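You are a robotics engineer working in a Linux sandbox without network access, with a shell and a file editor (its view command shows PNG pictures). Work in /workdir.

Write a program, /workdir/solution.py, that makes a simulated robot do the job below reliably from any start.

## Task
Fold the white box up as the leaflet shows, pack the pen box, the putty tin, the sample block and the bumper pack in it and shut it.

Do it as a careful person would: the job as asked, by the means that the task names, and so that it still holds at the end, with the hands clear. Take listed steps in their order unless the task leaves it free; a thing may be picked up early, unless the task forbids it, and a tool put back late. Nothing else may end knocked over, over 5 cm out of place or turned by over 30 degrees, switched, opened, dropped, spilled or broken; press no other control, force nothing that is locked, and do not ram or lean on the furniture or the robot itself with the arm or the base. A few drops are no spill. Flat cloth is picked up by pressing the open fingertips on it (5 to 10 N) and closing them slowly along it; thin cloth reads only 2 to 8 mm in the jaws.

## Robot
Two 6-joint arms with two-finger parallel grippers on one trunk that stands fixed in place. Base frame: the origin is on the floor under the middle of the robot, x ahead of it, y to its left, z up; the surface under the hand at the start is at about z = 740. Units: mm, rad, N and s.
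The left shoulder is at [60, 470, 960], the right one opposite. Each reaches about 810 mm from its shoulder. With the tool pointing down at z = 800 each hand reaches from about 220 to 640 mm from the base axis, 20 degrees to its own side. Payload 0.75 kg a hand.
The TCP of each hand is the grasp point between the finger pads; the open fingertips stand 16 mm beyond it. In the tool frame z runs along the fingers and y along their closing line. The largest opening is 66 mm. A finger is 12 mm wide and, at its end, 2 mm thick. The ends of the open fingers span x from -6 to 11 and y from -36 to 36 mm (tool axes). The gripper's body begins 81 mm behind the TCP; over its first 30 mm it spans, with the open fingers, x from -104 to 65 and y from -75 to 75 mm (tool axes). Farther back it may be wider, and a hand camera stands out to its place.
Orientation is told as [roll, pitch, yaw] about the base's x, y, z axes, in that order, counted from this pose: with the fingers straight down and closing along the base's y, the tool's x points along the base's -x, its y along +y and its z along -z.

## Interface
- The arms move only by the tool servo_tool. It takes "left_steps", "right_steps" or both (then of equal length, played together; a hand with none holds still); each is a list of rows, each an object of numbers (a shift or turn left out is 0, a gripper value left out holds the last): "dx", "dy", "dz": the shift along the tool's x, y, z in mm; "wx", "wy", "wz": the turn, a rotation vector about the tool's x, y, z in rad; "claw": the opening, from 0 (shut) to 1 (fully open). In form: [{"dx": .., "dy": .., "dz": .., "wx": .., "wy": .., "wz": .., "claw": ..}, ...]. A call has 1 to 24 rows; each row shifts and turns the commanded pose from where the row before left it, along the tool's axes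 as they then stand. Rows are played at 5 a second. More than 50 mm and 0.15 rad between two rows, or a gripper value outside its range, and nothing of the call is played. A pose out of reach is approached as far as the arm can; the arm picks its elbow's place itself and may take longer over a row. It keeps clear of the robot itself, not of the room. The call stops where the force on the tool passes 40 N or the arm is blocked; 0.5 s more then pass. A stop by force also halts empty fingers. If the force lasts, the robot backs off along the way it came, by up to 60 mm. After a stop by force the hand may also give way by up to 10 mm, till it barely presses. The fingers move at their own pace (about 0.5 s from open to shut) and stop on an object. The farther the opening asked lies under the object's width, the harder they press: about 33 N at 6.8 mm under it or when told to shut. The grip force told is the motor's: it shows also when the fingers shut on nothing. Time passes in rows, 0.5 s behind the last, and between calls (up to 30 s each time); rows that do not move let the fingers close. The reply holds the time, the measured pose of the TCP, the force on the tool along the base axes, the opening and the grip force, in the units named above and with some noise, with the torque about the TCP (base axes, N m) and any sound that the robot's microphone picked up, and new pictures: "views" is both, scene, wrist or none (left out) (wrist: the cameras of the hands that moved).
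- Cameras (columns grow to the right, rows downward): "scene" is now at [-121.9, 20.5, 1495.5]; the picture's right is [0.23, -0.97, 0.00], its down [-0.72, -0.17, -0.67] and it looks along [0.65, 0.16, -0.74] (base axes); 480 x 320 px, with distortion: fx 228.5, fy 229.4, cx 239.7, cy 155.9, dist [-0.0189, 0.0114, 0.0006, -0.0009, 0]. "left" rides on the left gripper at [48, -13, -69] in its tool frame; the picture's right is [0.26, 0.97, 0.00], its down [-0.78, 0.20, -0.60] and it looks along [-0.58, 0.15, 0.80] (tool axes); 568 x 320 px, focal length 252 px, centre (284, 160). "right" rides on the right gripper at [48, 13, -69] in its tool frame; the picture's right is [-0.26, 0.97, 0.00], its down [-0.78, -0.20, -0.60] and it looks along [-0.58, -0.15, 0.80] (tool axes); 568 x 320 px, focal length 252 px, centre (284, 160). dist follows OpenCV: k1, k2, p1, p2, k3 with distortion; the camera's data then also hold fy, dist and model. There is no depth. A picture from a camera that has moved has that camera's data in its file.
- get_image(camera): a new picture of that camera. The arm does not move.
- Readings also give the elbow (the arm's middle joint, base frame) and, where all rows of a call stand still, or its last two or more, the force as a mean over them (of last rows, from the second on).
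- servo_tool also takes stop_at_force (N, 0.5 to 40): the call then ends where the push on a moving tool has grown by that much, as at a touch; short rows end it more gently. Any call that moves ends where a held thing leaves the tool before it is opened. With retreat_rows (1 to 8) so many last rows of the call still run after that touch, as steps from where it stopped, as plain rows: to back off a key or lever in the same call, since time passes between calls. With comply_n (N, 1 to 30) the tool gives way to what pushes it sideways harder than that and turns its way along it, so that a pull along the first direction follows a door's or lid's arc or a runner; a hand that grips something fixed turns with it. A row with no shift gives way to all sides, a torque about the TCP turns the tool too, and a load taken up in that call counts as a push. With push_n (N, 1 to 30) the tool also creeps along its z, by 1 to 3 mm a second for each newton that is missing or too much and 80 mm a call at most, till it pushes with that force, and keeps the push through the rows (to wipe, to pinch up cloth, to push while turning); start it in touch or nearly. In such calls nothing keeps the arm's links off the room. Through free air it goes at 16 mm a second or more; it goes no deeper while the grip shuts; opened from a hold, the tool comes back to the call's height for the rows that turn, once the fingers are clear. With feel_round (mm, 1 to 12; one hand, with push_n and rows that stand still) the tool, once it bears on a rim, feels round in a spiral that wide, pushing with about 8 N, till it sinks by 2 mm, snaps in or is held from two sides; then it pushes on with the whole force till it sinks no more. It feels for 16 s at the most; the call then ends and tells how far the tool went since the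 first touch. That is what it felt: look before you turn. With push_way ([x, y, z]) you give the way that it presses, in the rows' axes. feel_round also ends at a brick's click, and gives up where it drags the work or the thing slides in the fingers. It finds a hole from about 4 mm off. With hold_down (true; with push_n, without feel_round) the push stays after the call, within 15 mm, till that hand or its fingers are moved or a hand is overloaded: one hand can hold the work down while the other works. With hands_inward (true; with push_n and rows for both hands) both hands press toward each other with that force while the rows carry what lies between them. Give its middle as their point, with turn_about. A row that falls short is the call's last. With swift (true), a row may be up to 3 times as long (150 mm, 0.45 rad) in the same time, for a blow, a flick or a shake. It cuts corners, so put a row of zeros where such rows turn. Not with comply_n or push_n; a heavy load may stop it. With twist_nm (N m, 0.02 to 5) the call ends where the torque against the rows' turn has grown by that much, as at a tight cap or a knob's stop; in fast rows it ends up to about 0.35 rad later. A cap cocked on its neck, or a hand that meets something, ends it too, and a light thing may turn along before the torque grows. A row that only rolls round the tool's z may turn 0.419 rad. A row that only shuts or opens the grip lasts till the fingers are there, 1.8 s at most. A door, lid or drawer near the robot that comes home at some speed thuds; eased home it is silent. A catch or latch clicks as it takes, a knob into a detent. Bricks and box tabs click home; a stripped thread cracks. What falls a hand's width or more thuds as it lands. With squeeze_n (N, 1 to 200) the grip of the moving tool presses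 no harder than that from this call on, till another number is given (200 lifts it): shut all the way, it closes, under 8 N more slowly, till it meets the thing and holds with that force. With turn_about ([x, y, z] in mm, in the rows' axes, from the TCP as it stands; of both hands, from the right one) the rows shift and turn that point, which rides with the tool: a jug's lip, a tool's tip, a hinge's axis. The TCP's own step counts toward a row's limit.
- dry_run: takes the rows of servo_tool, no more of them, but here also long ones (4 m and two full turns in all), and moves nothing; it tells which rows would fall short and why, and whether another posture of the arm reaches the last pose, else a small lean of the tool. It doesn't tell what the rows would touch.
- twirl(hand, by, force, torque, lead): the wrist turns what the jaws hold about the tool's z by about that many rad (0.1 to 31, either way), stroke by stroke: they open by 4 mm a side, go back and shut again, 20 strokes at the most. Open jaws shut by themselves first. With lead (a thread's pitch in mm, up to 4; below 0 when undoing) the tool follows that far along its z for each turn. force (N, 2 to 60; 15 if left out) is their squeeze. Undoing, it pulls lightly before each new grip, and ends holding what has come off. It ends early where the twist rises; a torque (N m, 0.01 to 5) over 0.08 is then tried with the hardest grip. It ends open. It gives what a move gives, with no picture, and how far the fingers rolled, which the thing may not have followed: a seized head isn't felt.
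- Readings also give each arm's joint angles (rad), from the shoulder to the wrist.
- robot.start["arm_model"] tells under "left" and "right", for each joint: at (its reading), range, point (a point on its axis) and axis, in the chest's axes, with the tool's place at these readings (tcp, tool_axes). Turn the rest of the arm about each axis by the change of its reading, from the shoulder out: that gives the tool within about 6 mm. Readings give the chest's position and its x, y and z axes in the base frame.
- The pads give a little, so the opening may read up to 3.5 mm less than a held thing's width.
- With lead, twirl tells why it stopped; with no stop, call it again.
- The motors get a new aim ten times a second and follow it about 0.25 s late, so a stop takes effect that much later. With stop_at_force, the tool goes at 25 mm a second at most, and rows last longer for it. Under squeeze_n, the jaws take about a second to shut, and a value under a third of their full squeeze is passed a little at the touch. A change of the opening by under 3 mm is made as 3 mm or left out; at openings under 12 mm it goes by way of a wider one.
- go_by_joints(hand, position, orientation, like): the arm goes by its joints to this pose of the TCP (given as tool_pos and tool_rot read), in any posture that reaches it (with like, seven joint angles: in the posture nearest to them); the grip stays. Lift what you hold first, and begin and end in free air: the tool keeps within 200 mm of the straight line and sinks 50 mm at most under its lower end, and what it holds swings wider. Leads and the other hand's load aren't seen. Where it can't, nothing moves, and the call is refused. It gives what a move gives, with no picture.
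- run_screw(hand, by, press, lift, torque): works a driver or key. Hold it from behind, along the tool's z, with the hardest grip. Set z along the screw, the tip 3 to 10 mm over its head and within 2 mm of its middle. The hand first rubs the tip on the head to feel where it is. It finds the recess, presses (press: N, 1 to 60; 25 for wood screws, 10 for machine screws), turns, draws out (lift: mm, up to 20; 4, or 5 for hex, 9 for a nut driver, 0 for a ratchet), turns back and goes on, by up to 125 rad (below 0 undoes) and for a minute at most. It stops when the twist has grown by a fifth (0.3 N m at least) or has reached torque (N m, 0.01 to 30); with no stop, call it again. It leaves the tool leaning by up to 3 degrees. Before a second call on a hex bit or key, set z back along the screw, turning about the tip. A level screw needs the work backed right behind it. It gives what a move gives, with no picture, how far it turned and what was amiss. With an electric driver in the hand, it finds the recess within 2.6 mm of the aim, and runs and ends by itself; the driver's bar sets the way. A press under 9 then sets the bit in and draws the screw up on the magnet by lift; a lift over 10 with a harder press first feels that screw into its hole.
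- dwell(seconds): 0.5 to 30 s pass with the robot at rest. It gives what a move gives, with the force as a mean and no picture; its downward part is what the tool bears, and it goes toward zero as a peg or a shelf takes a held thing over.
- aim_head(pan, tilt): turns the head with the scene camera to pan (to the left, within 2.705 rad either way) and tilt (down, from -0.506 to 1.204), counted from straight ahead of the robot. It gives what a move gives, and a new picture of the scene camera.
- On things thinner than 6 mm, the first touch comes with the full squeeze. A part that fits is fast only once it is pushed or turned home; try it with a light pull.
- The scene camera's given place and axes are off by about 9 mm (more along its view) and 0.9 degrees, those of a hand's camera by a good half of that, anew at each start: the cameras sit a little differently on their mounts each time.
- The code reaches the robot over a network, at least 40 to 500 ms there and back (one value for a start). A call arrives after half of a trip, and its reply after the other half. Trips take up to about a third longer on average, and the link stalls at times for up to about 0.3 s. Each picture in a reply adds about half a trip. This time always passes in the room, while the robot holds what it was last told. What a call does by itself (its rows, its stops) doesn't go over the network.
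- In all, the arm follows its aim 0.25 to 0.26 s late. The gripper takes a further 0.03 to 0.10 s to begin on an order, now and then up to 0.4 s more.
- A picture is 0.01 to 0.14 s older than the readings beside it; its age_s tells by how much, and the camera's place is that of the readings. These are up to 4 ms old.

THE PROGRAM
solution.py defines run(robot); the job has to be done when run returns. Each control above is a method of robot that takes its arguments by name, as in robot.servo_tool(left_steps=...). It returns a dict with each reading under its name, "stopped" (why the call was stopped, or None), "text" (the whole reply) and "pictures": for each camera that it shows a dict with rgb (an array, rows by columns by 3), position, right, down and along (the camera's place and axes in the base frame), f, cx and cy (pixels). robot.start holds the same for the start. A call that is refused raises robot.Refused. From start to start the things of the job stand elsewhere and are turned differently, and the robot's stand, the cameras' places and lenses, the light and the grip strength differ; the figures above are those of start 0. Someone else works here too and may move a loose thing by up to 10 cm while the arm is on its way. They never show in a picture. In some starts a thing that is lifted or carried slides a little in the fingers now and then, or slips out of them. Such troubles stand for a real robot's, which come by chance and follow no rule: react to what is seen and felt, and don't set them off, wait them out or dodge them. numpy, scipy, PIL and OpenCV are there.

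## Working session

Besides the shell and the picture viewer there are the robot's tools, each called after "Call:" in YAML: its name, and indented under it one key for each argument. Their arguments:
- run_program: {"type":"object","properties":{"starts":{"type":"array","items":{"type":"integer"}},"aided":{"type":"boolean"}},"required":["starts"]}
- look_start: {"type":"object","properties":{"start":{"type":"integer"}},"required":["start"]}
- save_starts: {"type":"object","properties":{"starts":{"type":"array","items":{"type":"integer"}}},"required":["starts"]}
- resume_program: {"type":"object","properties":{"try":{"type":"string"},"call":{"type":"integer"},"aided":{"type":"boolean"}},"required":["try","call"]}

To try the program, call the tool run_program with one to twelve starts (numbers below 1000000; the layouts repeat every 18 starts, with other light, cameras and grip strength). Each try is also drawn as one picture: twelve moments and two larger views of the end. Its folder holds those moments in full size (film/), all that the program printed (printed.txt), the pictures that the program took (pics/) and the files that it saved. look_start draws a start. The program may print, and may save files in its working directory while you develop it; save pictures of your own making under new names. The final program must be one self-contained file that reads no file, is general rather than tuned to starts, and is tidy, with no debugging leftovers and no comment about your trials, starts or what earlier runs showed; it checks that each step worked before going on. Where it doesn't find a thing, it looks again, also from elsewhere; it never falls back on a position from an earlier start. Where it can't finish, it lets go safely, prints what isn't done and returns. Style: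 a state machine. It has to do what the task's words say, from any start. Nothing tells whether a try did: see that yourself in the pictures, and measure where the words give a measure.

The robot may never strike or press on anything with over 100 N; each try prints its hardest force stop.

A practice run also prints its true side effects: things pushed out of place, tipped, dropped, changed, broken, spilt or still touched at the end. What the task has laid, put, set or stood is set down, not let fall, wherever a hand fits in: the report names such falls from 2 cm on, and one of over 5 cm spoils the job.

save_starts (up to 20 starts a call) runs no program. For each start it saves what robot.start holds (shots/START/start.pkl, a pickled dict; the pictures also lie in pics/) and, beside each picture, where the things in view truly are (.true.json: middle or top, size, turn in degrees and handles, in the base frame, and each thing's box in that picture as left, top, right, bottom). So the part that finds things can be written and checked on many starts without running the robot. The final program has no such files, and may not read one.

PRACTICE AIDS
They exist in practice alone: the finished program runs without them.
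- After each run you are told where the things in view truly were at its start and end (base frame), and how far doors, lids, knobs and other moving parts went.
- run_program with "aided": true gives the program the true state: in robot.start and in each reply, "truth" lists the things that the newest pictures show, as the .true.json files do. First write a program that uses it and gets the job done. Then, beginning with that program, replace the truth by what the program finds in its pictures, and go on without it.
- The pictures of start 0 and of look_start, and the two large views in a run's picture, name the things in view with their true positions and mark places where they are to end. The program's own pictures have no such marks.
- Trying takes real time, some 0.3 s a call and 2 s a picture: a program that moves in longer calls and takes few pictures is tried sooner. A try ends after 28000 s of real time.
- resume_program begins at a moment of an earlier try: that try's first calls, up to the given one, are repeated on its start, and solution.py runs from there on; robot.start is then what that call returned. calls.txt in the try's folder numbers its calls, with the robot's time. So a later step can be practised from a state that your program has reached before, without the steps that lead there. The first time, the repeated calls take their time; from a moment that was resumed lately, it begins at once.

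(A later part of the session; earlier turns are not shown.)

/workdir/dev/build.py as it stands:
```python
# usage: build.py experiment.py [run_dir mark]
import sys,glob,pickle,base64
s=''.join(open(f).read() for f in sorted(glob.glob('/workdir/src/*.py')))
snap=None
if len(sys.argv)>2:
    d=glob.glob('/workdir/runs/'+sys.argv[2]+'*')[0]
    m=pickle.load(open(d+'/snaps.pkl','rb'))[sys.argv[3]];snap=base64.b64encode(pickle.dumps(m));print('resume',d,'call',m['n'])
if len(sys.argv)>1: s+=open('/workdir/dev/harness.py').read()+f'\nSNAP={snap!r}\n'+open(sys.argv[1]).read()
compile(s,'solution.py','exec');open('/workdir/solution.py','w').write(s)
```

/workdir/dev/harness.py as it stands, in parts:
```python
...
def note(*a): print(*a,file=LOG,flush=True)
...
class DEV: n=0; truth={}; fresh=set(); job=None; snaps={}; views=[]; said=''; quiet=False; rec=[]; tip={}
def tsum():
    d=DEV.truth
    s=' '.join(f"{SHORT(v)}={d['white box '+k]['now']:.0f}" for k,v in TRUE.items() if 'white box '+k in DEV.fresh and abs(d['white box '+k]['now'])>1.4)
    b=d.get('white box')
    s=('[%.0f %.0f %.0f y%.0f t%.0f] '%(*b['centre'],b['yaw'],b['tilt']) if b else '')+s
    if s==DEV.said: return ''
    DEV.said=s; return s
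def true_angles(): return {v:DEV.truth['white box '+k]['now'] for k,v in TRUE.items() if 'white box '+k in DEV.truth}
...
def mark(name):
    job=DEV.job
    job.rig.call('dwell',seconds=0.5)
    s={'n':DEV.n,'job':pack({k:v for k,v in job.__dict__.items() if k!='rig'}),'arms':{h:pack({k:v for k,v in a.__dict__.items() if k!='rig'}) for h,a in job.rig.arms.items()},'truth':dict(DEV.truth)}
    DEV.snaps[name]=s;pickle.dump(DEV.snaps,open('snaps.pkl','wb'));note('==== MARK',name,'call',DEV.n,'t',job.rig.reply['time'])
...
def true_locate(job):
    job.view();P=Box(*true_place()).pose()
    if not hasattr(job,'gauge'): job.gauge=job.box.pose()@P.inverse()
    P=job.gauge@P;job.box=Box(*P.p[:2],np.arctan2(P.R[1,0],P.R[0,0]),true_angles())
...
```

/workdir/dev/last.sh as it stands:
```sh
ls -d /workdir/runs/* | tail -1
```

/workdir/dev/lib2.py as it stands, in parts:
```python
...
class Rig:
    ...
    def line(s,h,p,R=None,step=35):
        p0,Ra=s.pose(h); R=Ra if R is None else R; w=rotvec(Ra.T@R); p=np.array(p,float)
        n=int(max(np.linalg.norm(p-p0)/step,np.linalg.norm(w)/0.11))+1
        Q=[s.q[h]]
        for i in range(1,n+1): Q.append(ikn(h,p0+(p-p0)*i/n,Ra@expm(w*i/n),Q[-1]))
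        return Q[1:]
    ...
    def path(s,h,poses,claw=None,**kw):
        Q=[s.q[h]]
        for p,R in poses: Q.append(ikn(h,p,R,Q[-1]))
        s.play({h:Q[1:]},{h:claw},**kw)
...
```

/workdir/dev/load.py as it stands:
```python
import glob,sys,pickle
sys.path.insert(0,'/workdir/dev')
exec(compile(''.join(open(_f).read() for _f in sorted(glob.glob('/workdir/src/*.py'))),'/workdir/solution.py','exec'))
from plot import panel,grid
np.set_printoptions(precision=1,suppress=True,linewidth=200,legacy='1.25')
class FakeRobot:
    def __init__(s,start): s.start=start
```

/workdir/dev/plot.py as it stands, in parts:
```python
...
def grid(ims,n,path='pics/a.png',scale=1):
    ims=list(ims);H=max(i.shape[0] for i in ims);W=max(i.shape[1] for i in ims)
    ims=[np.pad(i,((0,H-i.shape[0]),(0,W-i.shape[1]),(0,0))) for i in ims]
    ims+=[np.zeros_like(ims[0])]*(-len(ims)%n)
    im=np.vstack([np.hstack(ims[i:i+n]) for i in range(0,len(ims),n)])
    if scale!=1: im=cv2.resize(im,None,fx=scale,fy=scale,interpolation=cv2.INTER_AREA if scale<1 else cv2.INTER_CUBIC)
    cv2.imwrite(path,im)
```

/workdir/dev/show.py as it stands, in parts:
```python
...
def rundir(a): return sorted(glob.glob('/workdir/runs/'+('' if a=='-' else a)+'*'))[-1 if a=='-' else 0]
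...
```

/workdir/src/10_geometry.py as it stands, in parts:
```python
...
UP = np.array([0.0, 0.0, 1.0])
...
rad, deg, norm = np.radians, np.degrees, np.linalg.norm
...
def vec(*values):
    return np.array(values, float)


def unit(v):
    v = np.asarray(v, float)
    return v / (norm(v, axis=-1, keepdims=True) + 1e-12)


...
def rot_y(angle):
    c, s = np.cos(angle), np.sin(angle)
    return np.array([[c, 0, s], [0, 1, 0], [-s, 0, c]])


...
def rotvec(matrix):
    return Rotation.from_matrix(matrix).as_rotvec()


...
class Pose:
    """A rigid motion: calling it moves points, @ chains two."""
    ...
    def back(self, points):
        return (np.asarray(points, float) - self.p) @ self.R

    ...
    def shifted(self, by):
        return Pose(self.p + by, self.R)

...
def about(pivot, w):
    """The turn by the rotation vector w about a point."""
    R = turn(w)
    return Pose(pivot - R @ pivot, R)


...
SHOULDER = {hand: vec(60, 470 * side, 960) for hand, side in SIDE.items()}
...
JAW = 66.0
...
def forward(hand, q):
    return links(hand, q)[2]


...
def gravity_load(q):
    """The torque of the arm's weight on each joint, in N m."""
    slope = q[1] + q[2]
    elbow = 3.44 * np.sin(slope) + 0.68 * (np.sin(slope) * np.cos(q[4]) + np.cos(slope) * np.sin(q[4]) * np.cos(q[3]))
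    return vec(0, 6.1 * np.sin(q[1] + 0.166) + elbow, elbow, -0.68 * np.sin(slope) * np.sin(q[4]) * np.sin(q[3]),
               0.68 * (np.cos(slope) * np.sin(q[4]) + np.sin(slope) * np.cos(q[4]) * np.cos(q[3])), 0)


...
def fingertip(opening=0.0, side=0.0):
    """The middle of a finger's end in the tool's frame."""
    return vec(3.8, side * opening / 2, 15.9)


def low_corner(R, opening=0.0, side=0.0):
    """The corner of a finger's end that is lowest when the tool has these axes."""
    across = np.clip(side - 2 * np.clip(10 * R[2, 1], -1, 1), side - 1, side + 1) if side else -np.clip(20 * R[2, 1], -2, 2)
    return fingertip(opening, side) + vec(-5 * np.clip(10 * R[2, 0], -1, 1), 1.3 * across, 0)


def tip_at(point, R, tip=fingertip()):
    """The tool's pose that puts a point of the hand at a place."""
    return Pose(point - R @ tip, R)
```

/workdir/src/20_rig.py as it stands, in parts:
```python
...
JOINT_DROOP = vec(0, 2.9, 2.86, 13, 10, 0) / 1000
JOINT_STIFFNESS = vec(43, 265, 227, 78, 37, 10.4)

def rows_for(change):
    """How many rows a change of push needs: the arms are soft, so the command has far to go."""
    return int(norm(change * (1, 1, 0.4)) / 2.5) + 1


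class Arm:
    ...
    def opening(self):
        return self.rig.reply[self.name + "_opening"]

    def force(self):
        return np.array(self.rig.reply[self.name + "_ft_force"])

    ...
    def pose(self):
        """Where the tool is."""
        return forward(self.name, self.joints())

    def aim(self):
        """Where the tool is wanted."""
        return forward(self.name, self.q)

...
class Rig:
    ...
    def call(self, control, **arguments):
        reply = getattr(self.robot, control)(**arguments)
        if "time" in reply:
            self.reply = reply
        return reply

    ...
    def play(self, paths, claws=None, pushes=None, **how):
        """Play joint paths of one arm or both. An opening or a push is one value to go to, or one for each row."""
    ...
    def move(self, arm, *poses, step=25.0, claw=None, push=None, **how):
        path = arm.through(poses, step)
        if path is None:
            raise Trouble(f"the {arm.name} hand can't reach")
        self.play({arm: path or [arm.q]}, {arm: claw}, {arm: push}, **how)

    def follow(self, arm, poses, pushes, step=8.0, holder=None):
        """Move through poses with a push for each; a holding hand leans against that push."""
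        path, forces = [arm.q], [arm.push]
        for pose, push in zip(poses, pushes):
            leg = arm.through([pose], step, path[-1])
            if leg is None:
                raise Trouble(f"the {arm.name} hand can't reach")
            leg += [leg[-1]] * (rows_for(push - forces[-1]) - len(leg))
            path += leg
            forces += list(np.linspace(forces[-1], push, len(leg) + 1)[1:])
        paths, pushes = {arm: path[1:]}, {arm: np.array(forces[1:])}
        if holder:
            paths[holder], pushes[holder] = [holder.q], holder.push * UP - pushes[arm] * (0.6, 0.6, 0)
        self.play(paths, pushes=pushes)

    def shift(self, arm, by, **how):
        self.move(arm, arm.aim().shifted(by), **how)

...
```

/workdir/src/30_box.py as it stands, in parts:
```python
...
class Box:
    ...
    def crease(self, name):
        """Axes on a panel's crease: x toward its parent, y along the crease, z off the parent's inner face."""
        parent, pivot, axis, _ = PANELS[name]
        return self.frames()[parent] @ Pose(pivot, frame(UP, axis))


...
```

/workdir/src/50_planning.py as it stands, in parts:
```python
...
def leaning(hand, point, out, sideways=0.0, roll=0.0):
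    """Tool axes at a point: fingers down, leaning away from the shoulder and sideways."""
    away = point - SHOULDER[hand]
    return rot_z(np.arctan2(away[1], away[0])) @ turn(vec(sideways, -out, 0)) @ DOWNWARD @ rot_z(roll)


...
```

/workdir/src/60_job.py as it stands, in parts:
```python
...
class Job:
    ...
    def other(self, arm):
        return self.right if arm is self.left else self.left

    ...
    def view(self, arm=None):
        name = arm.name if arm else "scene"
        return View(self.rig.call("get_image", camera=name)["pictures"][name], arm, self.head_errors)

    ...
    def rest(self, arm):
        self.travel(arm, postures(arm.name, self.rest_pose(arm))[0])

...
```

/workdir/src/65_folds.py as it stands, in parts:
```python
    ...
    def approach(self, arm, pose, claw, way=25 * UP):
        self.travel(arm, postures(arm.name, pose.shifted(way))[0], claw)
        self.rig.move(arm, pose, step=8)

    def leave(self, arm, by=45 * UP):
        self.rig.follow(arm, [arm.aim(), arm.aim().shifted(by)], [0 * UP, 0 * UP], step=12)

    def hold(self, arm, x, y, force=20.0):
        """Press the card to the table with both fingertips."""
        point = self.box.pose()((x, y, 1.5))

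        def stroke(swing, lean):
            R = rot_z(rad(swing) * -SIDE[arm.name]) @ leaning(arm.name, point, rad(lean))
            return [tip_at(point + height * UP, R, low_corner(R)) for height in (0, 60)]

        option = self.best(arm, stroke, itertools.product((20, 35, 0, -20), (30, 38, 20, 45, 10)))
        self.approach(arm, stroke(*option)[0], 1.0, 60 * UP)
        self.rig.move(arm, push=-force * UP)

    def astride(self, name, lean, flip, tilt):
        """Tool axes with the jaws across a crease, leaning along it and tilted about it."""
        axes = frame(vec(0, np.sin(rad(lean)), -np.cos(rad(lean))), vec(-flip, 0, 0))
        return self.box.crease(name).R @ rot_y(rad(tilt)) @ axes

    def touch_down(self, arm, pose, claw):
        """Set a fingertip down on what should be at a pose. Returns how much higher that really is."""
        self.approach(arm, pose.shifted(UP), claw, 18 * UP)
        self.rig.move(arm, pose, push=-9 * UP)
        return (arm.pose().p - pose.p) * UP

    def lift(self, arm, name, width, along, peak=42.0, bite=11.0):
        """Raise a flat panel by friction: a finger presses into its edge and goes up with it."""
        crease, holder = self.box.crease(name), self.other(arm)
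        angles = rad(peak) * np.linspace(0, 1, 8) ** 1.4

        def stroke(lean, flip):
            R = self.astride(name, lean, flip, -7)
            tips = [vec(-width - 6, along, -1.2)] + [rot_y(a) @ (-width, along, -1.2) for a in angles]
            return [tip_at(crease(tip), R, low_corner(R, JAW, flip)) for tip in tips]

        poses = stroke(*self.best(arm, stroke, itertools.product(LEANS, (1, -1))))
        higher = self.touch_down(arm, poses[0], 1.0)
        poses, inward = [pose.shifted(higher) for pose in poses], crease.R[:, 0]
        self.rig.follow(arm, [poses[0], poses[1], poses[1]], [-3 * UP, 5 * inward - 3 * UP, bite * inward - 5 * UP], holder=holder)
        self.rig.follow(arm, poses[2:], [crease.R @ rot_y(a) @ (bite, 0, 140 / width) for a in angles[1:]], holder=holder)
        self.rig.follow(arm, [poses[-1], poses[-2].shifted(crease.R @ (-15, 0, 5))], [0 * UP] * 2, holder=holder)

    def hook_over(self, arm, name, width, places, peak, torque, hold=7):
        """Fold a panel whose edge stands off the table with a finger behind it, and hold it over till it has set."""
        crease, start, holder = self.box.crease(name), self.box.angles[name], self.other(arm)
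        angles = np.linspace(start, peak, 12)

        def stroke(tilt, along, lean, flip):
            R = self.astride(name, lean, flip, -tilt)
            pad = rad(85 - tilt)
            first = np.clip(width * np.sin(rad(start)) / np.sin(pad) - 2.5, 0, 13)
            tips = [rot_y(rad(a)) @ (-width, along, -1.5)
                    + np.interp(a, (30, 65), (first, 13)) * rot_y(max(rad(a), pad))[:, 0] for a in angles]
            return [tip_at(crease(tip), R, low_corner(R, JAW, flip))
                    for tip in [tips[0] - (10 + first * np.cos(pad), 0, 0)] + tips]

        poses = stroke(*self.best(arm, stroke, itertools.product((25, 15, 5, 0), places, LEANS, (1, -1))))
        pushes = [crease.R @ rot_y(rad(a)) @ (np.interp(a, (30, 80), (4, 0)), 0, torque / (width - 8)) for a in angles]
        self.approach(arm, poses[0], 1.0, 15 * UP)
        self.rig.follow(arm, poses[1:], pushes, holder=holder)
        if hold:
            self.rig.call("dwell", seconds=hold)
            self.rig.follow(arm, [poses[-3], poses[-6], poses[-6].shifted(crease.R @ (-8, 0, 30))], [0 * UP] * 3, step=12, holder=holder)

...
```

Call:
resume_program:
  try: "034_start3"
  call: 114
  aided: true

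```text
start 3: the program ran to its end; ended at 331 s after 28 calls; force stops 0; side effects: kit box is still touched; picture: runs/036_start3/film.png
truly, at the start (base frame, mm): white box middle [463.0, -21.0, 741.0], turned 3.0 degrees; pen box middle [423.0, 545.0, 750.0], turned 126.0 degrees; white box inside top [463.0, -20.0, 743.0], turned 3.0 degrees; putty tin middle [298.0, 387.0, 750.0], turned 30.0 degrees; sample block middle [692.0, -318.0, 749.0], turned 151.0 degrees; bumper pack middle [443.0, -331.0, 750.0], turned -142.0 degrees; white box left front ear middle [354.0, -150.0, 741.0], turned to -0.0 degrees (shut 90.0, open 0.0); white box left side middle [347.0, -28.0, 741.0], turned to 0.0 degrees (shut 90.0, open 0.0); white box front wall middle [470.0, -142.0, 741.0], turned to -0.0 degrees (shut 90.0, open 0.0); white box wall top middle [471.0, -170.0, 741.0], turned to -0.0 degrees (shut 90.0, open 0.0); white box inner wall middle [473.0, -198.0, 741.0], turned to 0.0 degrees (shut 90.0, open 0.0); white box left lid wing middle [343.0, 213.0, 741.0], turned to 0.0 degrees (shut 90.0, open 0.0); white box left back ear middle [340.0, 93.0, 741.0], turned to 0.0 degrees (shut 90.0, open 0.0); white box lid middle [449.0, 216.0, 741.0], turned to 0.0 degrees (shut 90.0, open 0.0); white box back wall middle [456.0, 100.0, 741.0], turned to -0.0 degrees (shut 90.0, open 0.0); white box right front ear middle [586.0, -137.0, 741.0], turned to -0.0 degrees (shut 90.0, open 0.0)
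truly, at the end (base frame, mm): white box middle [414.0, -18.0, 741.0], turned 0.0 degrees; pen box middle [423.0, 545.0, 750.0], turned 126.0 degrees; white box inside top [415.0, -16.0, 743.0], turned 0.0 degrees; putty tin middle [298.0, 387.0, 750.0], turned 30.0 degrees; sample block middle [692.0, -318.0, 749.0], turned 151.0 degrees; bumper pack middle [443.0, -331.0, 750.0], turned -142.0 degrees; white box back wall middle [415.0, 103.0, 742.0], turned to 0.0 degrees (shut 90.0, open 0.0); white box front wall middle [414.0, -139.0, 742.0], turned to 0.5 degrees (shut 90.0, open 0.0); white box right front ear middle [490.0, -122.0, 775.0], turned to 69.7 degrees (shut 90.0, open 0.0); white box left front ear middle [339.0, -120.0, 775.0], turned to 71.0 degrees (shut 90.0, open 0.0); white box wall top middle [414.0, -167.0, 742.0], turned to 1.3 degrees (shut 90.0, open 0.0); white box left side middle [314.0, -17.0, 764.0], turned to 68.3 degrees (shut 90.0, open 0.0); white box right side middle [516.0, -18.0, 764.0], turned to 66.1 degrees (shut 90.0, open 0.0); white box left back ear middle [315.0, 103.0, 764.0], turned to 0.0 degrees (shut 90.0, open 0.0); white box inner wall middle [413.0, -194.0, 743.0], turned to 1.1 degrees (shut 90.0, open 0.0); white box right back ear middle [517.0, 102.0, 764.0], turned to 0.0 degrees (shut 90.0, open 0.0)
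truly, parts that move: white box left front ear turns from 90 (shut) to 0 (open) degrees: -0 at the start, -0 to 71.5 on the way, 71 at the end; white box left side turns from 90 (shut) to 0 (open) degrees: 0 at the start, 0 to 68.3 on the way, 68.3 at the end; white box front wall turns from 90 (shut) to 0 (open) degrees: -0 at the start, -0 to 7.2 on the way, 0.5 at the end; white box wall top turns from 90 (shut) to 0 (open) degrees: -0 at the start, -0.1 to 9.3 on the way, 1.3 at the end; white box inner wall turns from 90 (shut) to 0 (open) degrees: 0 at the start, 0 to 8.6 on the way, 1.1 at the end; white box left lid wing turns from 90 (shut) to 0 (open) degrees: 0 at the start, 0 to 0 on the way, 0 at the end; white box left back ear turns from 90 (shut) to 0 (open) degrees: 0 at the start, 0 to 0 on the way, 0 at the end; white box lid turns from 90 (shut) to 0 (open) degrees: 0 at the start, 0 to 0 on the way, -0 at the end
```

```bash
cd /workdir && cat $(dev/last.sh)/log.txt; cd dev; python3 show.py - 2 .8 -128
```

```text
best left 1.0 (20, 30)
best right 1.0 (20, -1)
[413 -20 741 y-1 t0] s-=68 s+=66 fe-=71 fe+=70
==== MARK lifted call 127 t 310.8
128 R6 [ -0.7 -208.8 27.7] e[-0.7 -0.3 0.7] F[ 3 3 -1] o39.1 g0   [413 -19 741 y-1 t0] s-=68 s+=66 fe-=71 fe+=70
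129 R4 [ -1.1 -208.8 2.3] e[-1.1 -0.3 0.3] F[-3 -1 2] o39.1 g0   
130 R2 [ -0.6 -197.2 1.7] e[-0.3 -6.6 -0.5] F[ -6 -10 5] o40.2 g3   [414 -19 741 y0 t0] s-=68 s+=66 fe-=71 fe+=70
131 R2 [ -4.4 -171.5 16.8] e[-4.7 7. 2.9] F[-1 0 -1] o39.1 g0   [414 -18 741 y0 t0] s-=68 s+=66 fe-=71 fe+=70
132 R3 [ -3.2 -158.5 33.9] e[-3.3 5.9 2. ] F[-1 -1 -3] o39.1 g0   
133 R3 [ -4.2 -142.7 51.6] e[-4.3 5.7 1.7] F[-1 -2 -2] o39.1 g0   
134 R3 [ -6.1 -121.7 64.6] e[-6.4 6.7 0.6] F[-3 -2 1] o39.1 g0   
135 R3 [ -5.8 -100.2 69.7] e[-5.9 6.3 -0.1] F[-5 -3 1] o39.1 g0   
136 R3 [ -6.2 -80. 66.7] e[-6.3 6.5 -1.3] F[-4 -3 0] o39.1 g0   
137 R3 [ -7. -65. 58.1] e[-7.2 6.5 -1.9] F[-5 -4 1] o39.1 g0   
138 R3 [ -3.8 -62. 42.7] e[-3.8 1.6 -5.4] F[-5 -5 0] o39.1 g0   
139 R3 [ 1.6 -72.3 27.2] e[ 1.7 -5.8 -7.1] F[-6 -5 1] o39.1 g0   
==== MARK front call 142 t 331.2
```

```bash
cd /workdir && cat > dev/e.py <<'E'
def drag(job,arm,point,forces,label):
    rig=job.rig
    R=leaning(arm.name,point,rad(8));P=tip_at(point,R,low_corner(R))
    P=P.shifted(job.touch_down(arm,P,0.0));S=SHOULDER[arm.name];t=unit(np.cross(UP,point-S));r=norm((point-S)[:2])
    for N in forces:
        rig.move(arm,P,push=-N*UP);out=[]
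        for d in (45,-45):
            rig.move(arm,about(S,UP*d/r)@P,step=8);rep=rig.call('dwell',seconds=0.6)
            out.append((((arm.pose().p-arm.aim().p)@t).round(1),(arm.force()@t).round(1),arm.force()[2].round(1),DEV.truth['white box']['centre'][:2]))
        note(label,N,'r',round(r),out)
    job.leave(arm)
def experiment(job):
    rig,L,R=job.rig,job.left,job.right;job.front_arm,job.lid_arm=R,L
    DEV.quiet=True
    rig.move(L,push=-30*UP);note(L.force())
    drag(job,R,job.box.pose()((-60,-250,-1.2)),(6,14),'table')
    drag(job,R,job.box.pose()((0,-40,1.8)),(5,10),'card held')
    true_locate(job)
    c=job.box.crease('side-');Rr=job.astride('side-',15,-1,-22);P=Pose(c(rot_y(rad(68))@(-38,-20,0)),Rr)
    job.approach(R,P,.4,-45*Rr[:,2]);rig.move(R,claw=0,squeeze_n=5);rig.call('dwell',seconds=1.5)
    try:
        for d in (15,30,45,-15,-30,-45):
            rig.move(R,P.shifted(c.R[:,1]*d),step=8);note('pad',d,((R.pose().p-P.p)@c.R),R.force()@c.R,rig.reply['right_grasp_force'],R.opening(),DEV.truth['white box']['centre'][:2])
    except Stopped: pass
    rig.move(R,P,claw=.4);rig.shift(R,-50*Rr[:,2])
    job.leave(L);job.rest(L);true_locate(job)
    drag(job,R,job.box.pose()((0,30,1.8)),(6,14),'card free')
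E
python3 dev/build.py dev/e.py 034 ears
```

```text
resume /workdir/runs/034_start3 call 114
```

Call:
resume_program:
  try: "034_start3"
  call: 114
  aided: true

```text
start 3: the program ran to its end; ended at 351 s after 32 calls; force stops 0; side effects: kit box is still touched; picture: runs/037_start3/film.png
truly, at the start (base frame, mm): white box middle [463.0, -21.0, 741.0], turned 3.0 degrees; pen box middle [423.0, 545.0, 750.0], turned 126.0 degrees; white box inside top [463.0, -20.0, 743.0], turned 3.0 degrees; putty tin middle [298.0, 387.0, 750.0], turned 30.0 degrees; sample block middle [692.0, -318.0, 749.0], turned 151.0 degrees; bumper pack middle [443.0, -331.0, 750.0], turned -142.0 degrees; white box left front ear middle [354.0, -150.0, 741.0], turned to -0.0 degrees (shut 90.0, open 0.0); white box left side middle [347.0, -28.0, 741.0], turned to 0.0 degrees (shut 90.0, open 0.0); white box front wall middle [470.0, -142.0, 741.0], turned to -0.0 degrees (shut 90.0, open 0.0); white box wall top middle [471.0, -170.0, 741.0], turned to -0.0 degrees (shut 90.0, open 0.0); white box inner wall middle [473.0, -198.0, 741.0], turned to 0.0 degrees (shut 90.0, open 0.0); white box left lid wing middle [343.0, 213.0, 741.0], turned to 0.0 degrees (shut 90.0, open 0.0); white box left back ear middle [340.0, 93.0, 741.0], turned to 0.0 degrees (shut 90.0, open 0.0); white box lid middle [449.0, 216.0, 741.0], turned to 0.0 degrees (shut 90.0, open 0.0); white box back wall middle [456.0, 100.0, 741.0], turned to -0.0 degrees (shut 90.0, open 0.0); white box right front ear middle [586.0, -137.0, 741.0], turned to -0.0 degrees (shut 90.0, open 0.0)
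truly, at the end (base frame, mm): white box middle [417.0, -43.0, 741.0], turned 1.0 degrees; pen box middle [423.0, 545.0, 750.0], turned 126.0 degrees; white box inside top [417.0, -41.0, 743.0], turned 1.0 degrees; putty tin middle [298.0, 387.0, 750.0], turned 30.0 degrees; sample block middle [692.0, -318.0, 749.0], turned 151.0 degrees; bumper pack middle [443.0, -331.0, 750.0], turned -142.0 degrees; white box left side middle [317.0, -45.0, 764.0], turned to 68.3 degrees (shut 90.0, open 0.0); white box back wall middle [415.0, 79.0, 741.0], turned to 0.0 degrees (shut 90.0, open 0.0); white box left front ear middle [344.0, -147.0, 775.0], turned to 71.5 degrees (shut 90.0, open 0.0); white box right side middle [519.0, -41.0, 764.0], turned to 66.3 degrees (shut 90.0, open 0.0); white box left back ear middle [314.0, 76.0, 764.0], turned to 0.0 degrees (shut 90.0, open 0.0); white box right back ear middle [516.0, 80.0, 764.0], turned to 0.0 degrees (shut 90.0, open 0.0); white box front wall middle [420.0, -164.0, 742.0], turned to 0.0 degrees (shut 90.0, open 0.0); white box right front ear middle [495.0, -143.0, 775.0], turned to 73.8 degrees (shut 90.0, open 0.0); white box lid middle [413.0, 195.0, 742.0], turned to -0.0 degrees (shut 90.0, open 0.0); white box wall top middle [420.0, -192.0, 742.0], turned to -0.0 degrees (shut 90.0, open 0.0)
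truly, parts that move: white box left front ear turns from 90 (shut) to 0 (open) degrees: -0 at the start, -0 to 71.5 on the way, 71.5 at the end; white box left side turns from 90 (shut) to 0 (open) degrees: 0 at the start, 0 to 68.3 on the way, 68.3 at the end; white box front wall turns from 90 (shut) to 0 (open) degrees: -0 at the start, -0 to -0 on the way, 0 at the end; white box wall top turns from 90 (shut) to 0 (open) degrees: -0 at the start, -0 to -0 on the way, -0 at the end; white box inner wall turns from 90 (shut) to 0 (open) degrees: 0 at the start, 0 to 0 on the way, -0 at the end; white box left lid wing turns from 90 (shut) to 0 (open) degrees: 0 at the start, 0 to 0 on the way, 0 at the end; white box left back ear turns from 90 (shut) to 0 (open) degrees: 0 at the start, 0 to 0 on the way, 0 at the end; white box lid turns from 90 (shut) to 0 (open) degrees: 0 at the start, 0 to 0 on the way, -0 at the end
```

```bash
cd /workdir && cat $(dev/last.sh)/log.txt
```

```text
[ 3.5 -4.  31.8]
table 6 r 345 [(-11.0, -8.3, 11.2, [418.0, -44.0]), (20.8, 11.9, 15.6, [418.0, -43.0])]
table 14 r 345 [(-30.8, -18.7, 23.6, [418.0, -43.0]), (32.6, 19.8, 24.8, [417.0, -43.0])]
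card held 5 r 523 [(-45.8, -11.4, 4.6, [417.0, -43.0]), (15.0, 4.0, 7.5, [417.0, -43.0])]
card held 10 r 523 [(-48.2, -13.6, 15.0, [417.0, -43.0]), (40.1, 10.5, 16.3, [417.0, -43.0])]
Traceback (most recent call last):
  File "solution.py", line 1063, in run
    try: experiment(job)
         ~~~~~~~~~~^^^^^
  File "solution.py", line 1090, in experiment
    job.approach(R,P,.4,-45*Rr[:,2]);rig.move(R,claw=0,squeeze_n=5);rig.call('dwell',seconds=1.5)
    ~~~~~~~~~~~~^^^^^^^^^^^^^^^^^^^^
  File "solution.py", line 875, in approach
    self.rig.move(arm, pose, step=8)
    ~~~~~~~~~~~~~^^^^^^^^^^^^^^^^^^^
  File "solution.py", line 318, in move
    raise Trouble(f"the {arm.name} hand can't reach")
<run_path>.Trouble: the right hand can't reach
```

```bash
cd /workdir/dev && cat > rec.py <<'E'
from show import *
d=rundir(sys.argv[1]);a,b=map(int,sys.argv[2:4])
for n,h,qt,qr,F,T,qa,qj,lead in pickle.load(open(d+'/rec.pkl','rb')):
    if a<=n<=b: print(n,h[0],'tip',forward(h,qj)(fingertip()),'e',forward(h,qj)(fingertip())-forward(h,qa)(fingertip()),'cmd-meas',forward(h,qt)(fingertip())-forward(h,qr)(fingertip()),'F',F,'lead',lead.round().astype(int))
E
python3 rec.py 036 116 127
```

```text
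116 l tip [413.6  33.1 804.2] e [ 0.5  1.7 -1. ] cmd-meas [ 5.8 -4.5 21.7] F [ 3.9 -3.7 -0.5] lead [-1 -1  1  1 -1 -1]
117 l tip [412.6  33.  744.9] e [-0.5  1.6 -0.3] cmd-meas [ 8.7 -6.1 10.8] F [-2.9  3.5  2.5] lead [-1  1 -1  1 -1 -1]
118 l tip [412.6  32.6 744.9] e [-0.6  1.1 -0.3] cmd-meas [-16.9  16.5 -29. ] F [ 3.5 -5.  18.7] lead [-1  1  1 -1  1 -1]
120 r tip [ 411.6 -213.2  764.5] e [ 0.   0.1 -0.5] cmd-meas [ 4.1  5.5 15.9] F [ 5.2  3.  -1.8] lead [ 1 -1  1  1 -1  1]
121 r tip [ 409.5 -213.7  746.4] e [-2.1 -0.3 -0.6] cmd-meas [4.5 5.  5.8] F [-3.5 -1.4  2.2] lead [ 1  1  0  1 -1 -1]
122 r tip [ 409.2 -213.9  745.9] e [-2.4 -0.5 -0.1] cmd-meas [ 0.8  0.1 -5.2] F [-0.7 -1.1 15.5] lead [ 1  1  1 -1 -1 -1]
123 l tip [408.5  29.5 745.3] e [-4.7 -1.9  0.1] cmd-meas [-26.5 -15.3  -3.9] F [ 4.   4.3 12.1] lead [ 1 -1 -1  1 -1  0]
123 r tip [ 411.3 -206.   745.6] e [-0.2  1.3 -0.3] cmd-meas [-16.1  44.4   5.4] F [ -3.  -18.   14.2] lead [ 1  1 -1  1 -1  1]
124 l tip [401.   24.9 744.7] e [-12.1  -6.6  -0.5] cmd-meas [-16.5  -1.7 -10.1] F [ 1.   1.6 13.8] lead [-1 -1  0  0  0  0]
124 r tip [ 399.8 -180.9  774.1] e [-11.5  14.   -6.9] cmd-meas [-0.8 29.3 23.8] F [-1.3 -9.4 -0.7] lead [ 1 -1 -1 -1  1  1]
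125 l tip [400.8  25.7 745.1] e [-12.3  -5.8  -0.1] cmd-meas [ -5.2  23.6 -29.2] F [ 0.4 -5.7 22.1] lead [-1  1  1 -1  1 -1]
125 r tip [ 412.3 -214.7  781. ] e [ 0.7 -0.5  0.9] cmd-meas [ 5.8  1.6 14.1] F [ 4.1  3.5 -1.2] lead [-1 -1  1 -1 -1 -1]
```

```bash
cd /workdir/dev && cat > fitk3.py <<'E'
from show import *
np.set_printoptions(precision=3)
rows=[]
for r in range(27,38):
    for n,h,qt,qr,F,T,qa,qj,lead in pickle.load(open(rundir('%03d'%r)+'/rec.pkl','rb')):
        if qt is None or abs(qt-qr).max()>.5: continue
        P=forward(h,qr);J=np.array([np.r_[(forward(h,qr+e).p-P.p)/1e-1,rotvec(forward(h,qr+e).R@P.R.T)/1e-4] for e in np.eye(6)*1e-4])
        rows.append((r,n,qt-qr,-J@np.r_[F,T],gravity_load(qr)))
D,TA,G=[np.array([x[i] for x in rows]) for i in (2,3,4)]
for j in range(6):
    A=np.c_[TA[:,j],G[:,j],np.ones(len(D))];w=np.ones(len(D))
    for _ in range(9):
        c=np.linalg.lstsq(A*w[:,None],D[:,j]*w,rcond=None)[0];res=A@c-D[:,j];w=1/np.sqrt(1+(res/.002)**2)
    print(j,'K',round(1/c[0],1),c[1:]*1000,'mad',np.median(abs(res))*1000,'range',TA[:,j].min().round(1),TA[:,j].max().round(1))
    o=np.argsort(TA[:,j]);print('   ',[(round(TA[i,j],2),round((D[i,j]-c[1]*G[i,j])*1000)) for i in o[[0,2,5,10,20,40,-40,-20,-10,-5,-3,-1]]])
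E
python3 fitk3.py
```

```text
0 K 76.7 [ 0.    -0.025] mad 3.9670611980232118 range -7.2 7.9
    [(-7.22, -99), (-4.8, -67), (-3.2, -53), (-2.43, -30), (-1.8, -27), (-0.97, -13), (1.42, 15), (2.52, 29), (4.85, 70), (6.57, 89), (6.99, 89), (7.91, 101)]
1 K 277.9 [-1.282 -1.461] mad 5.239904829142373 range -3.3 19.9
    [(-3.33, -26), (-1.85, -29), (-1.66, -26), (-1.46, -24), (-1.08, -29), (-0.76, -24), (9.89, 38), (12.48, 44), (13.41, 42), (14.13, 48), (14.91, 44), (19.94, 70)]
2 K 199.3 [-3.677 -0.672] mad 3.420911294842234 range -3.1 12.6
    [(-3.06, -10), (-2.55, -12), (-2.09, -12), (-1.87, -4), (-1.66, 2), (-1.35, -2), (5.78, 37), (7.27, 32), (8.27, 34), (8.77, 34), (9.56, 44), (12.62, 55)]
3 K 68.6 [-7.405  0.539] mad 3.027916768512763 range -2.2 2.8
    [(-2.21, -35), (-1.87, -32), (-1.78, -29), (-1.68, -31), (-1.41, -18), (-0.78, -9), (0.2, -3), (0.32, 2), (0.89, 20), (1.6, 35), (2.08, 30), (2.81, 41)]
4 K 169.6 [-6.368  1.284] mad 4.742103748890446 range -5.7 3.6
    [(-5.74, -32), (-5.11, -44), (-3.27, -24), (-2.27, -15), (-1.69, -15), (-1.39, -21), (1.31, 22), (1.72, 8), (2.27, 28), (2.91, 31), (3.12, 33), (3.64, 32)]
5 K 27.2 [ 0.    -1.206] mad 4.348051317565041 range -0.8 0.3
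    [(-0.77, -24), (-0.47, -12), (-0.33, -4), (-0.26, -8), (-0.18, -9), (-0.1, -5), (0.09, -5), (0.18, 0), (0.27, -3), (0.32, 10), (0.32, 10), (0.33, 15)]
```

```bash
cd /workdir/dev && cat plot.py | head -30; cat >> fitk3.py <<'E'
ims=[]
for j in range(6):
    im=np.full((300,400,3),255,np.uint8);x=TA[:,j]-G[:,j];y=D[:,j]*1000
    sx,sy=180/abs(x).max(),135/abs(y).max()
    cv2.line(im,(0,150),(400,150),(200,200,200));cv2.line(im,(200,0),(200,300),(200,200,200))
    for a,b in zip(x,y): cv2.circle(im,(int(200+a*sx),int(150-b*sy)),2,(200,0,0),-1)
    cv2.putText(im,f'j{j} x{abs(x).max():.1f} y{abs(y).max():.0f}',(5,20),0,.6,(0,0,0),1);ims.append(im)
grid(ims,3,scale=.8)
E
python3 fitk3.py >/dev/null
```

```text
import numpy as np, cv2
COL=[(200,0,0),(0,0,220),(0,150,0),(0,140,220),(160,0,160),(100,100,100),(160,160,0)]
def panel(series,title='',w=480,h=240,line=True):
    im=np.full((h,w,3),255,np.uint8)
    S=[(np.arange(len(s)),np.array(s)) if not isinstance(s,tuple) else (np.array(s[0]),np.array(s[1])) for s in series]
    x0=min(s[0].min() for s in S);x1=max(s[0].max() for s in S);y0=min(s[1].min() for s in S);y1=max(s[1].max() for s in S)
    T=lambda x,y:(int(40+(x-x0)/(x1-x0+1e-9)*(w-50)),int(h-20-(y-y0)/(y1-y0+1e-9)*(h-40)))
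    def ticks(a,b):
        st=10**np.floor(np.log10((b-a+1e-9)/2)); st*=1 if (b-a)/st<8 else 2 if (b-a)/st<15 else 5
        return np.arange(np.ceil(a/st)*st,b,st)
    for y in ticks(y0,y1): cv2.line(im,T(x0,y),T(x1,y),(220,220,220)); cv2.putText(im,'%g'%round(y,5),(0,T(x0,y)[1]+4),0,.35,(0,0,0))
    for x in ticks(x0,x1): cv2.line(im,T(x,y0),T(x,y1),(220,220,220)); cv2.putText(im,'%g'%round(x,5),(T(x,y0)[0]-8,h-5),0,.35,(0,0,0))
    for (X,Y),c in zip(S,COL):
        P=[T(x,y) for x,y in zip(X,Y)]
        if line: cv2.polylines(im,[np.array(P)],False,c,1,cv2.LINE_AA)
        for p in P: cv2.circle(im,p,2,c,-1)
    cv2.putText(im,title,(45,12),0,.45,(0,0,0))
    return im
def grid(ims,n,path='pics/a.png',scale=1):
    ims=list(ims);H=max(i.shape[0] for i in ims);W=max(i.shape[1] for i in ims)
    ims=[np.pad(i,((0,H-i.shape[0]),(0,W-i.shape[1]),(0,0))) for i in ims]
    ims+=[np.zeros_like(ims[0])]*(-len(ims)%n)
    im=np.vstack([np.hstack(ims[i:i+n]) for i in range(0,len(ims),n)])
    if scale!=1: im=cv2.resize(im,None,fx=scale,fy=scale,interpolation=cv2.INTER_AREA if scale<1 else cv2.INTER_CUBIC)
    cv2.imwrite(path,im)
```

View /workdir/pics/a.png

```text
The path /workdir/pics/a.png does not exist. Please provide a valid path.
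```

```bash
cd /workdir/dev && sed -i "s|path='pics/a.png'|path='/workdir/pics/a.png'|" plot.py && python3 fitk3.py >/dev/null
```

```text
(no output)
```

View /workdir/pics/a.png

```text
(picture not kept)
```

```bash
cd /workdir
python3 - <<'E'
p='src/20_rig.py';s=open(p).read()
s=s.replace("vec(43, 265, 227, 78, 37, 10.4)","vec(72, 275, 215, 72, 100, 22)").replace("/ 2.5) + 1","/ 4) + 1")
s=s.replace('''step=8.0, holder=None):
        """Move through poses with a push for each; a holding hand leans against that push."""''','''step=8.0):
        """Move through poses with a push for each."""''')
a=s.index("        paths, pushes = {arm: path[1:]}");b=s.index("    def shift")
s=s[:a]+"        self.play({arm: path[1:]}, pushes={arm: forces[1:]})\n\n"+s[b:]
open(p,'w').write(s)
p='src/65_folds.py';s=open(p).read()
s=s.replace(", holder=holder","").replace("crease, holder = self.box.crease(name), self.other(arm)","crease = self.box.crease(name)").replace("crease, start, holder = self.box.crease(name), self.box.angles[name], self.other(arm)","crease, start = self.box.crease(name), self.box.angles[name]")
s=s.replace("force=20.0","force=26.0").replace("bite=11.0","bite=9.0").replace("push=-9 * UP","push=-7 * UP")
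s=s.replace("[-3 * UP, 5 * inward - 3 * UP, bite * inward - 5 * UP]","[0 * UP, 6 * inward, bite * inward - 2 * UP]")
open(p,'w').write(s)
E
cat > dev/e.py <<'E'
def experiment(job):
    rig,L,R=job.rig,job.left,job.right;job.front_arm,job.lid_arm=R,L
    for n,s in (('side+',-1),('side-',1)):
        job.hold(L,45*s,0);true_locate(job)
        for k in range(2):
            job.lift(R,n,49.5,-25*s);true_locate(job)
            if job.box.angles[n]>5: break
        else: return
        DEV.quiet=True
        job.hook_over(R,n,49.5,(-25*s,),119,150);true_locate(job);note(tsum())
        job.leave(L);rig.shift(R,(0,-100,60));DEV.quiet=False
    mark('sides')
E
python3 dev/build.py dev/e.py 029 placed
```

```text
resume /workdir/runs/029_start3 call 65
```

Call:
resume_program:
  try: "029_start3"
  call: 65
  aided: true

```text
start 3: the program ran to its end; ended at 184 s after 18 calls; force stops 0; side effects: kit box is still touched; picture: runs/038_start3/film.png
truly, at the start (base frame, mm): white box middle [463.0, -21.0, 741.0], turned 3.0 degrees; pen box middle [423.0, 545.0, 750.0], turned 126.0 degrees; white box inside top [463.0, -20.0, 743.0], turned 3.0 degrees; putty tin middle [298.0, 387.0, 750.0], turned 30.0 degrees; sample block middle [692.0, -318.0, 749.0], turned 151.0 degrees; bumper pack middle [443.0, -331.0, 750.0], turned -142.0 degrees; white box left front ear middle [354.0, -150.0, 741.0], turned to -0.0 degrees (shut 90.0, open 0.0); white box left side middle [347.0, -28.0, 741.0], turned to 0.0 degrees (shut 90.0, open 0.0); white box front wall middle [470.0, -142.0, 741.0], turned to -0.0 degrees (shut 90.0, open 0.0); white box wall top middle [471.0, -170.0, 741.0], turned to -0.0 degrees (shut 90.0, open 0.0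); white box inner wall middle [473.0, -198.0, 741.0], turned to 0.0 degrees (shut 90.0, open 0.0); white box left lid wing middle [343.0, 213.0, 741.0], turned to 0.0 degrees (shut 90.0, open 0.0); white box left back ear middle [340.0, 93.0, 741.0], turned to 0.0 degrees (shut 90.0, open 0.0); white box lid middle [449.0, 216.0, 741.0], turned to 0.0 degrees (shut 90.0, open 0.0); white box back wall middle [456.0, 100.0, 741.0], turned to -0.0 degrees (shut 90.0, open 0.0); white box right front ear middle [586.0, -137.0, 741.0], turned to -0.0 degrees (shut 90.0, open 0.0)
truly, at the end (base frame, mm): white box middle [418.0, -48.0, 741.0], turned 0.0 degrees; pen box middle [423.0, 545.0, 750.0], turned 126.0 degrees; white box inside top [418.0, -47.0, 743.0], turned 0.0 degrees; putty tin middle [298.0, 387.0, 750.0], turned 30.0 degrees; sample block middle [692.0, -318.0, 749.0], turned 151.0 degrees; bumper pack middle [443.0, -331.0, 750.0], turned -142.0 degrees; white box right side middle [534.0, -48.0, 742.0], turned to 0.0 degrees (shut 90.0, open 0.0); white box left side middle [302.0, -49.0, 742.0], turned to 0.0 degrees (shut 90.0, open 0.0); white box right front ear middle [535.0, -170.0, 742.0], turned to 0.0 degrees (shut 90.0, open 0.0); white box front wall middle [419.0, -170.0, 742.0], turned to 0.1 degrees (shut 90.0, open 0.0); white box back wall middle [417.0, 73.0, 741.0], turned to 0.0 degrees (shut 90.0, open 0.0); white box left front ear middle [303.0, -172.0, 742.0], turned to 0.1 degrees (shut 90.0, open 0.0); white box left back ear middle [301.0, 71.0, 742.0], turned to 0.1 degrees (shut 90.0, open 0.0); white box wall top middle [419.0, -198.0, 742.0], turned to -0.0 degrees (shut 90.0, open 0.0); white box inner wall middle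 [419.0, -225.0, 742.0], turned to -0.0 degrees (shut 90.0, open 0.0); white box lid middle [416.0, 189.0, 742.0], turned to -0.0 degrees (shut 90.0, open 0.0)
truly, parts that move: white box left front ear turns from 90 (shut) to 0 (open) degrees: -0 at the start, -0 to 0.1 on the way, 0.1 at the end; white box left side turns from 90 (shut) to 0 (open) degrees: 0 at the start, 0 to 0 on the way, 0 at the end; white box front wall turns from 90 (shut) to 0 (open) degrees: -0 at the start, -0 to 0.1 on the way, 0.1 at the end; white box wall top turns from 90 (shut) to 0 (open) degrees: -0 at the start, -0 to -0 on the way, -0 at the end; white box inner wall turns from 90 (shut) to 0 (open) degrees: 0 at the start, 0 to 0 on the way, -0 at the end; white box left lid wing turns from 90 (shut) to 0 (open) degrees: 0 at the start, 0 to 0 on the way, 0 at the end; white box left back ear turns from 90 (shut) to 0 (open) degrees: 0 at the start, 0 to 0.1 on the way, 0.1 at the end; white box lid turns from 90 (shut) to 0 (open) degrees: 0 at the start, 0 to 0 on the way, -0 at the end
```

```bash
cd /workdir && cat $(dev/last.sh)/log.txt
```

```text
best left 1.0 (20, 30)
66 L23 [-47.3 -5.2 63.7] e[-3. -0.9 -0.3] F[-3 4 1] o66.0 g0   [422 -48 742 y2 t0] 
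67 L8 [-47.5 -5.9 4.8] e[-3.2 -1.6 0.8] F[-4 4 2] o66.0 g0   
68 L3 [-47.2 -6.4 3.1] e[-2.9 -2.1 -0.9] F[ 3 -5 25] o65.8 g0   [422 -48 741 y2 t0] 
best right 1.0 (-28, 1)
70 R20 [110.9 -18.8 23.6] e[-1.1 1.8 -0.8] F[-2 -2 1] o66.0 g0   
71 R3 [110.8 -18.9 6.6] e[-1.2 1.7 0.2] F[-8 -4 2] o66.0 g0   
72 R1 [112.5 -19.7 5.3] e[ 0.5 0.9 -0.2] F[ 3 1 11] o65.3 g0   
73 R4 [108.3 -18.9 5.7] e[2.3 1.7 0.5] F[19 5 4] o66.0 g1   
74 R7 [63.1 -0.3 26.5] e[-30.9 20.3 -12.1] F[ 7 5 -2] o66.0 g0   [420 -48 741 y1 t0] 
75 R6 [112.5 -20.8 38.3] e[-0.7 -0.2 0.2] F[-8 -4 2] o66.0 g0   
best right 1.0 (-28, 1)
77 R2 [112.8 -20.5 25.2] e[0.8 0.1 0.8] F[ 9 4 -1] o66.0 g0   
78 R3 [111.1 -20.8 7.2] e[-0.9 -0.2 0.7] F[-6 -3 2] o66.0 g0   
79 R1 [111.7 -20.6 5.3] e[-0.3 -0. -0.1] F[ 3 1 13] o65.0 g0   
80 R4 [108. -19.2 4.7] e[ 2. 1.3 -0.6] F[16 4 5] o66.0 g0   
81 R7 [62.5 -0.6 26.6] e[-31.5 20. -12.2] F[ 6 4 -2] o66.0 g0   [418 -49 741 y0 t0] 
82 R6 [112.9 -21.2 38.7] e[-0.3 -0.6 0.6] F[-7 -3 1] o66.0 g0   [418 -48 741 y0 t0] 
```

```bash
cd /workdir && cat > dev/e.py <<'E'
def study(job,arm,name,width,along,lean,flip,t0,bite,rises):
    rig=job.rig;true_locate(job);crease=job.box.crease(name);inward=crease.R[:,0]
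    note('--',name,along,lean,flip,t0,bite)
    R = job.astride(name, lean, flip, t0);h=0*UP
    def pose(rise, gap=0.0):
        return tip_at(crease(rot_y(rad(rise)) @ (-width - gap, along, -1.2))+h, R, low_corner(R, JAW, flip))
    def tell(w):
        P=arm.pose();o=arm.opening();c=job.box.crease(name);a=true_angles()[name];t=c.back(P(low_corner(R,o,flip)))
        note(w,'out',t,'rel',(t@rot_y(rad(a)))[::2],'F',(arm.force()@c.R).round(),'o',o,'ang',a,DEV.truth['white box']['centre'][:2])
    h=job.touch_down(arm,pose(0,6),1.0);tell('down')
    try:
        rig.follow(arm,[pose(0,6),pose(0),pose(0)],[0*UP,5*inward,bite*inward-6*UP]);tell('in');job.view(arm)
        for r in rises:
            rig.move(arm,pose(r),push=crease.R@rot_y(rad(r))@(bite,0,min(r/4,2.8)),step=50);tell(r)
            if r>5 and true_angles()[name]<.5: break
    except Stopped: pass
    rig.follow(arm,[arm.aim(),pose(30,15)],[0*UP]*2);tell('end')
def experiment(job):
    rig,L,R=job.rig,job.left,job.right;job.front_arm,job.lid_arm=R,L
    DEV.quiet=True;job.hold(L,-45,0)
    A=(0,2,4,7,10,14,18,24)
    study(job,R,'side+',49.5,25,-28,1,-7,8,A)
    study(job,R,'side+',49.5,25,-28,1,-5,4,A)
    study(job,R,'side+',49.5,25,-28,-1,-7,6,A)
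E
python3 dev/build.py dev/e.py 029 placed
```

```text
resume /workdir/runs/029_start3 call 65
```

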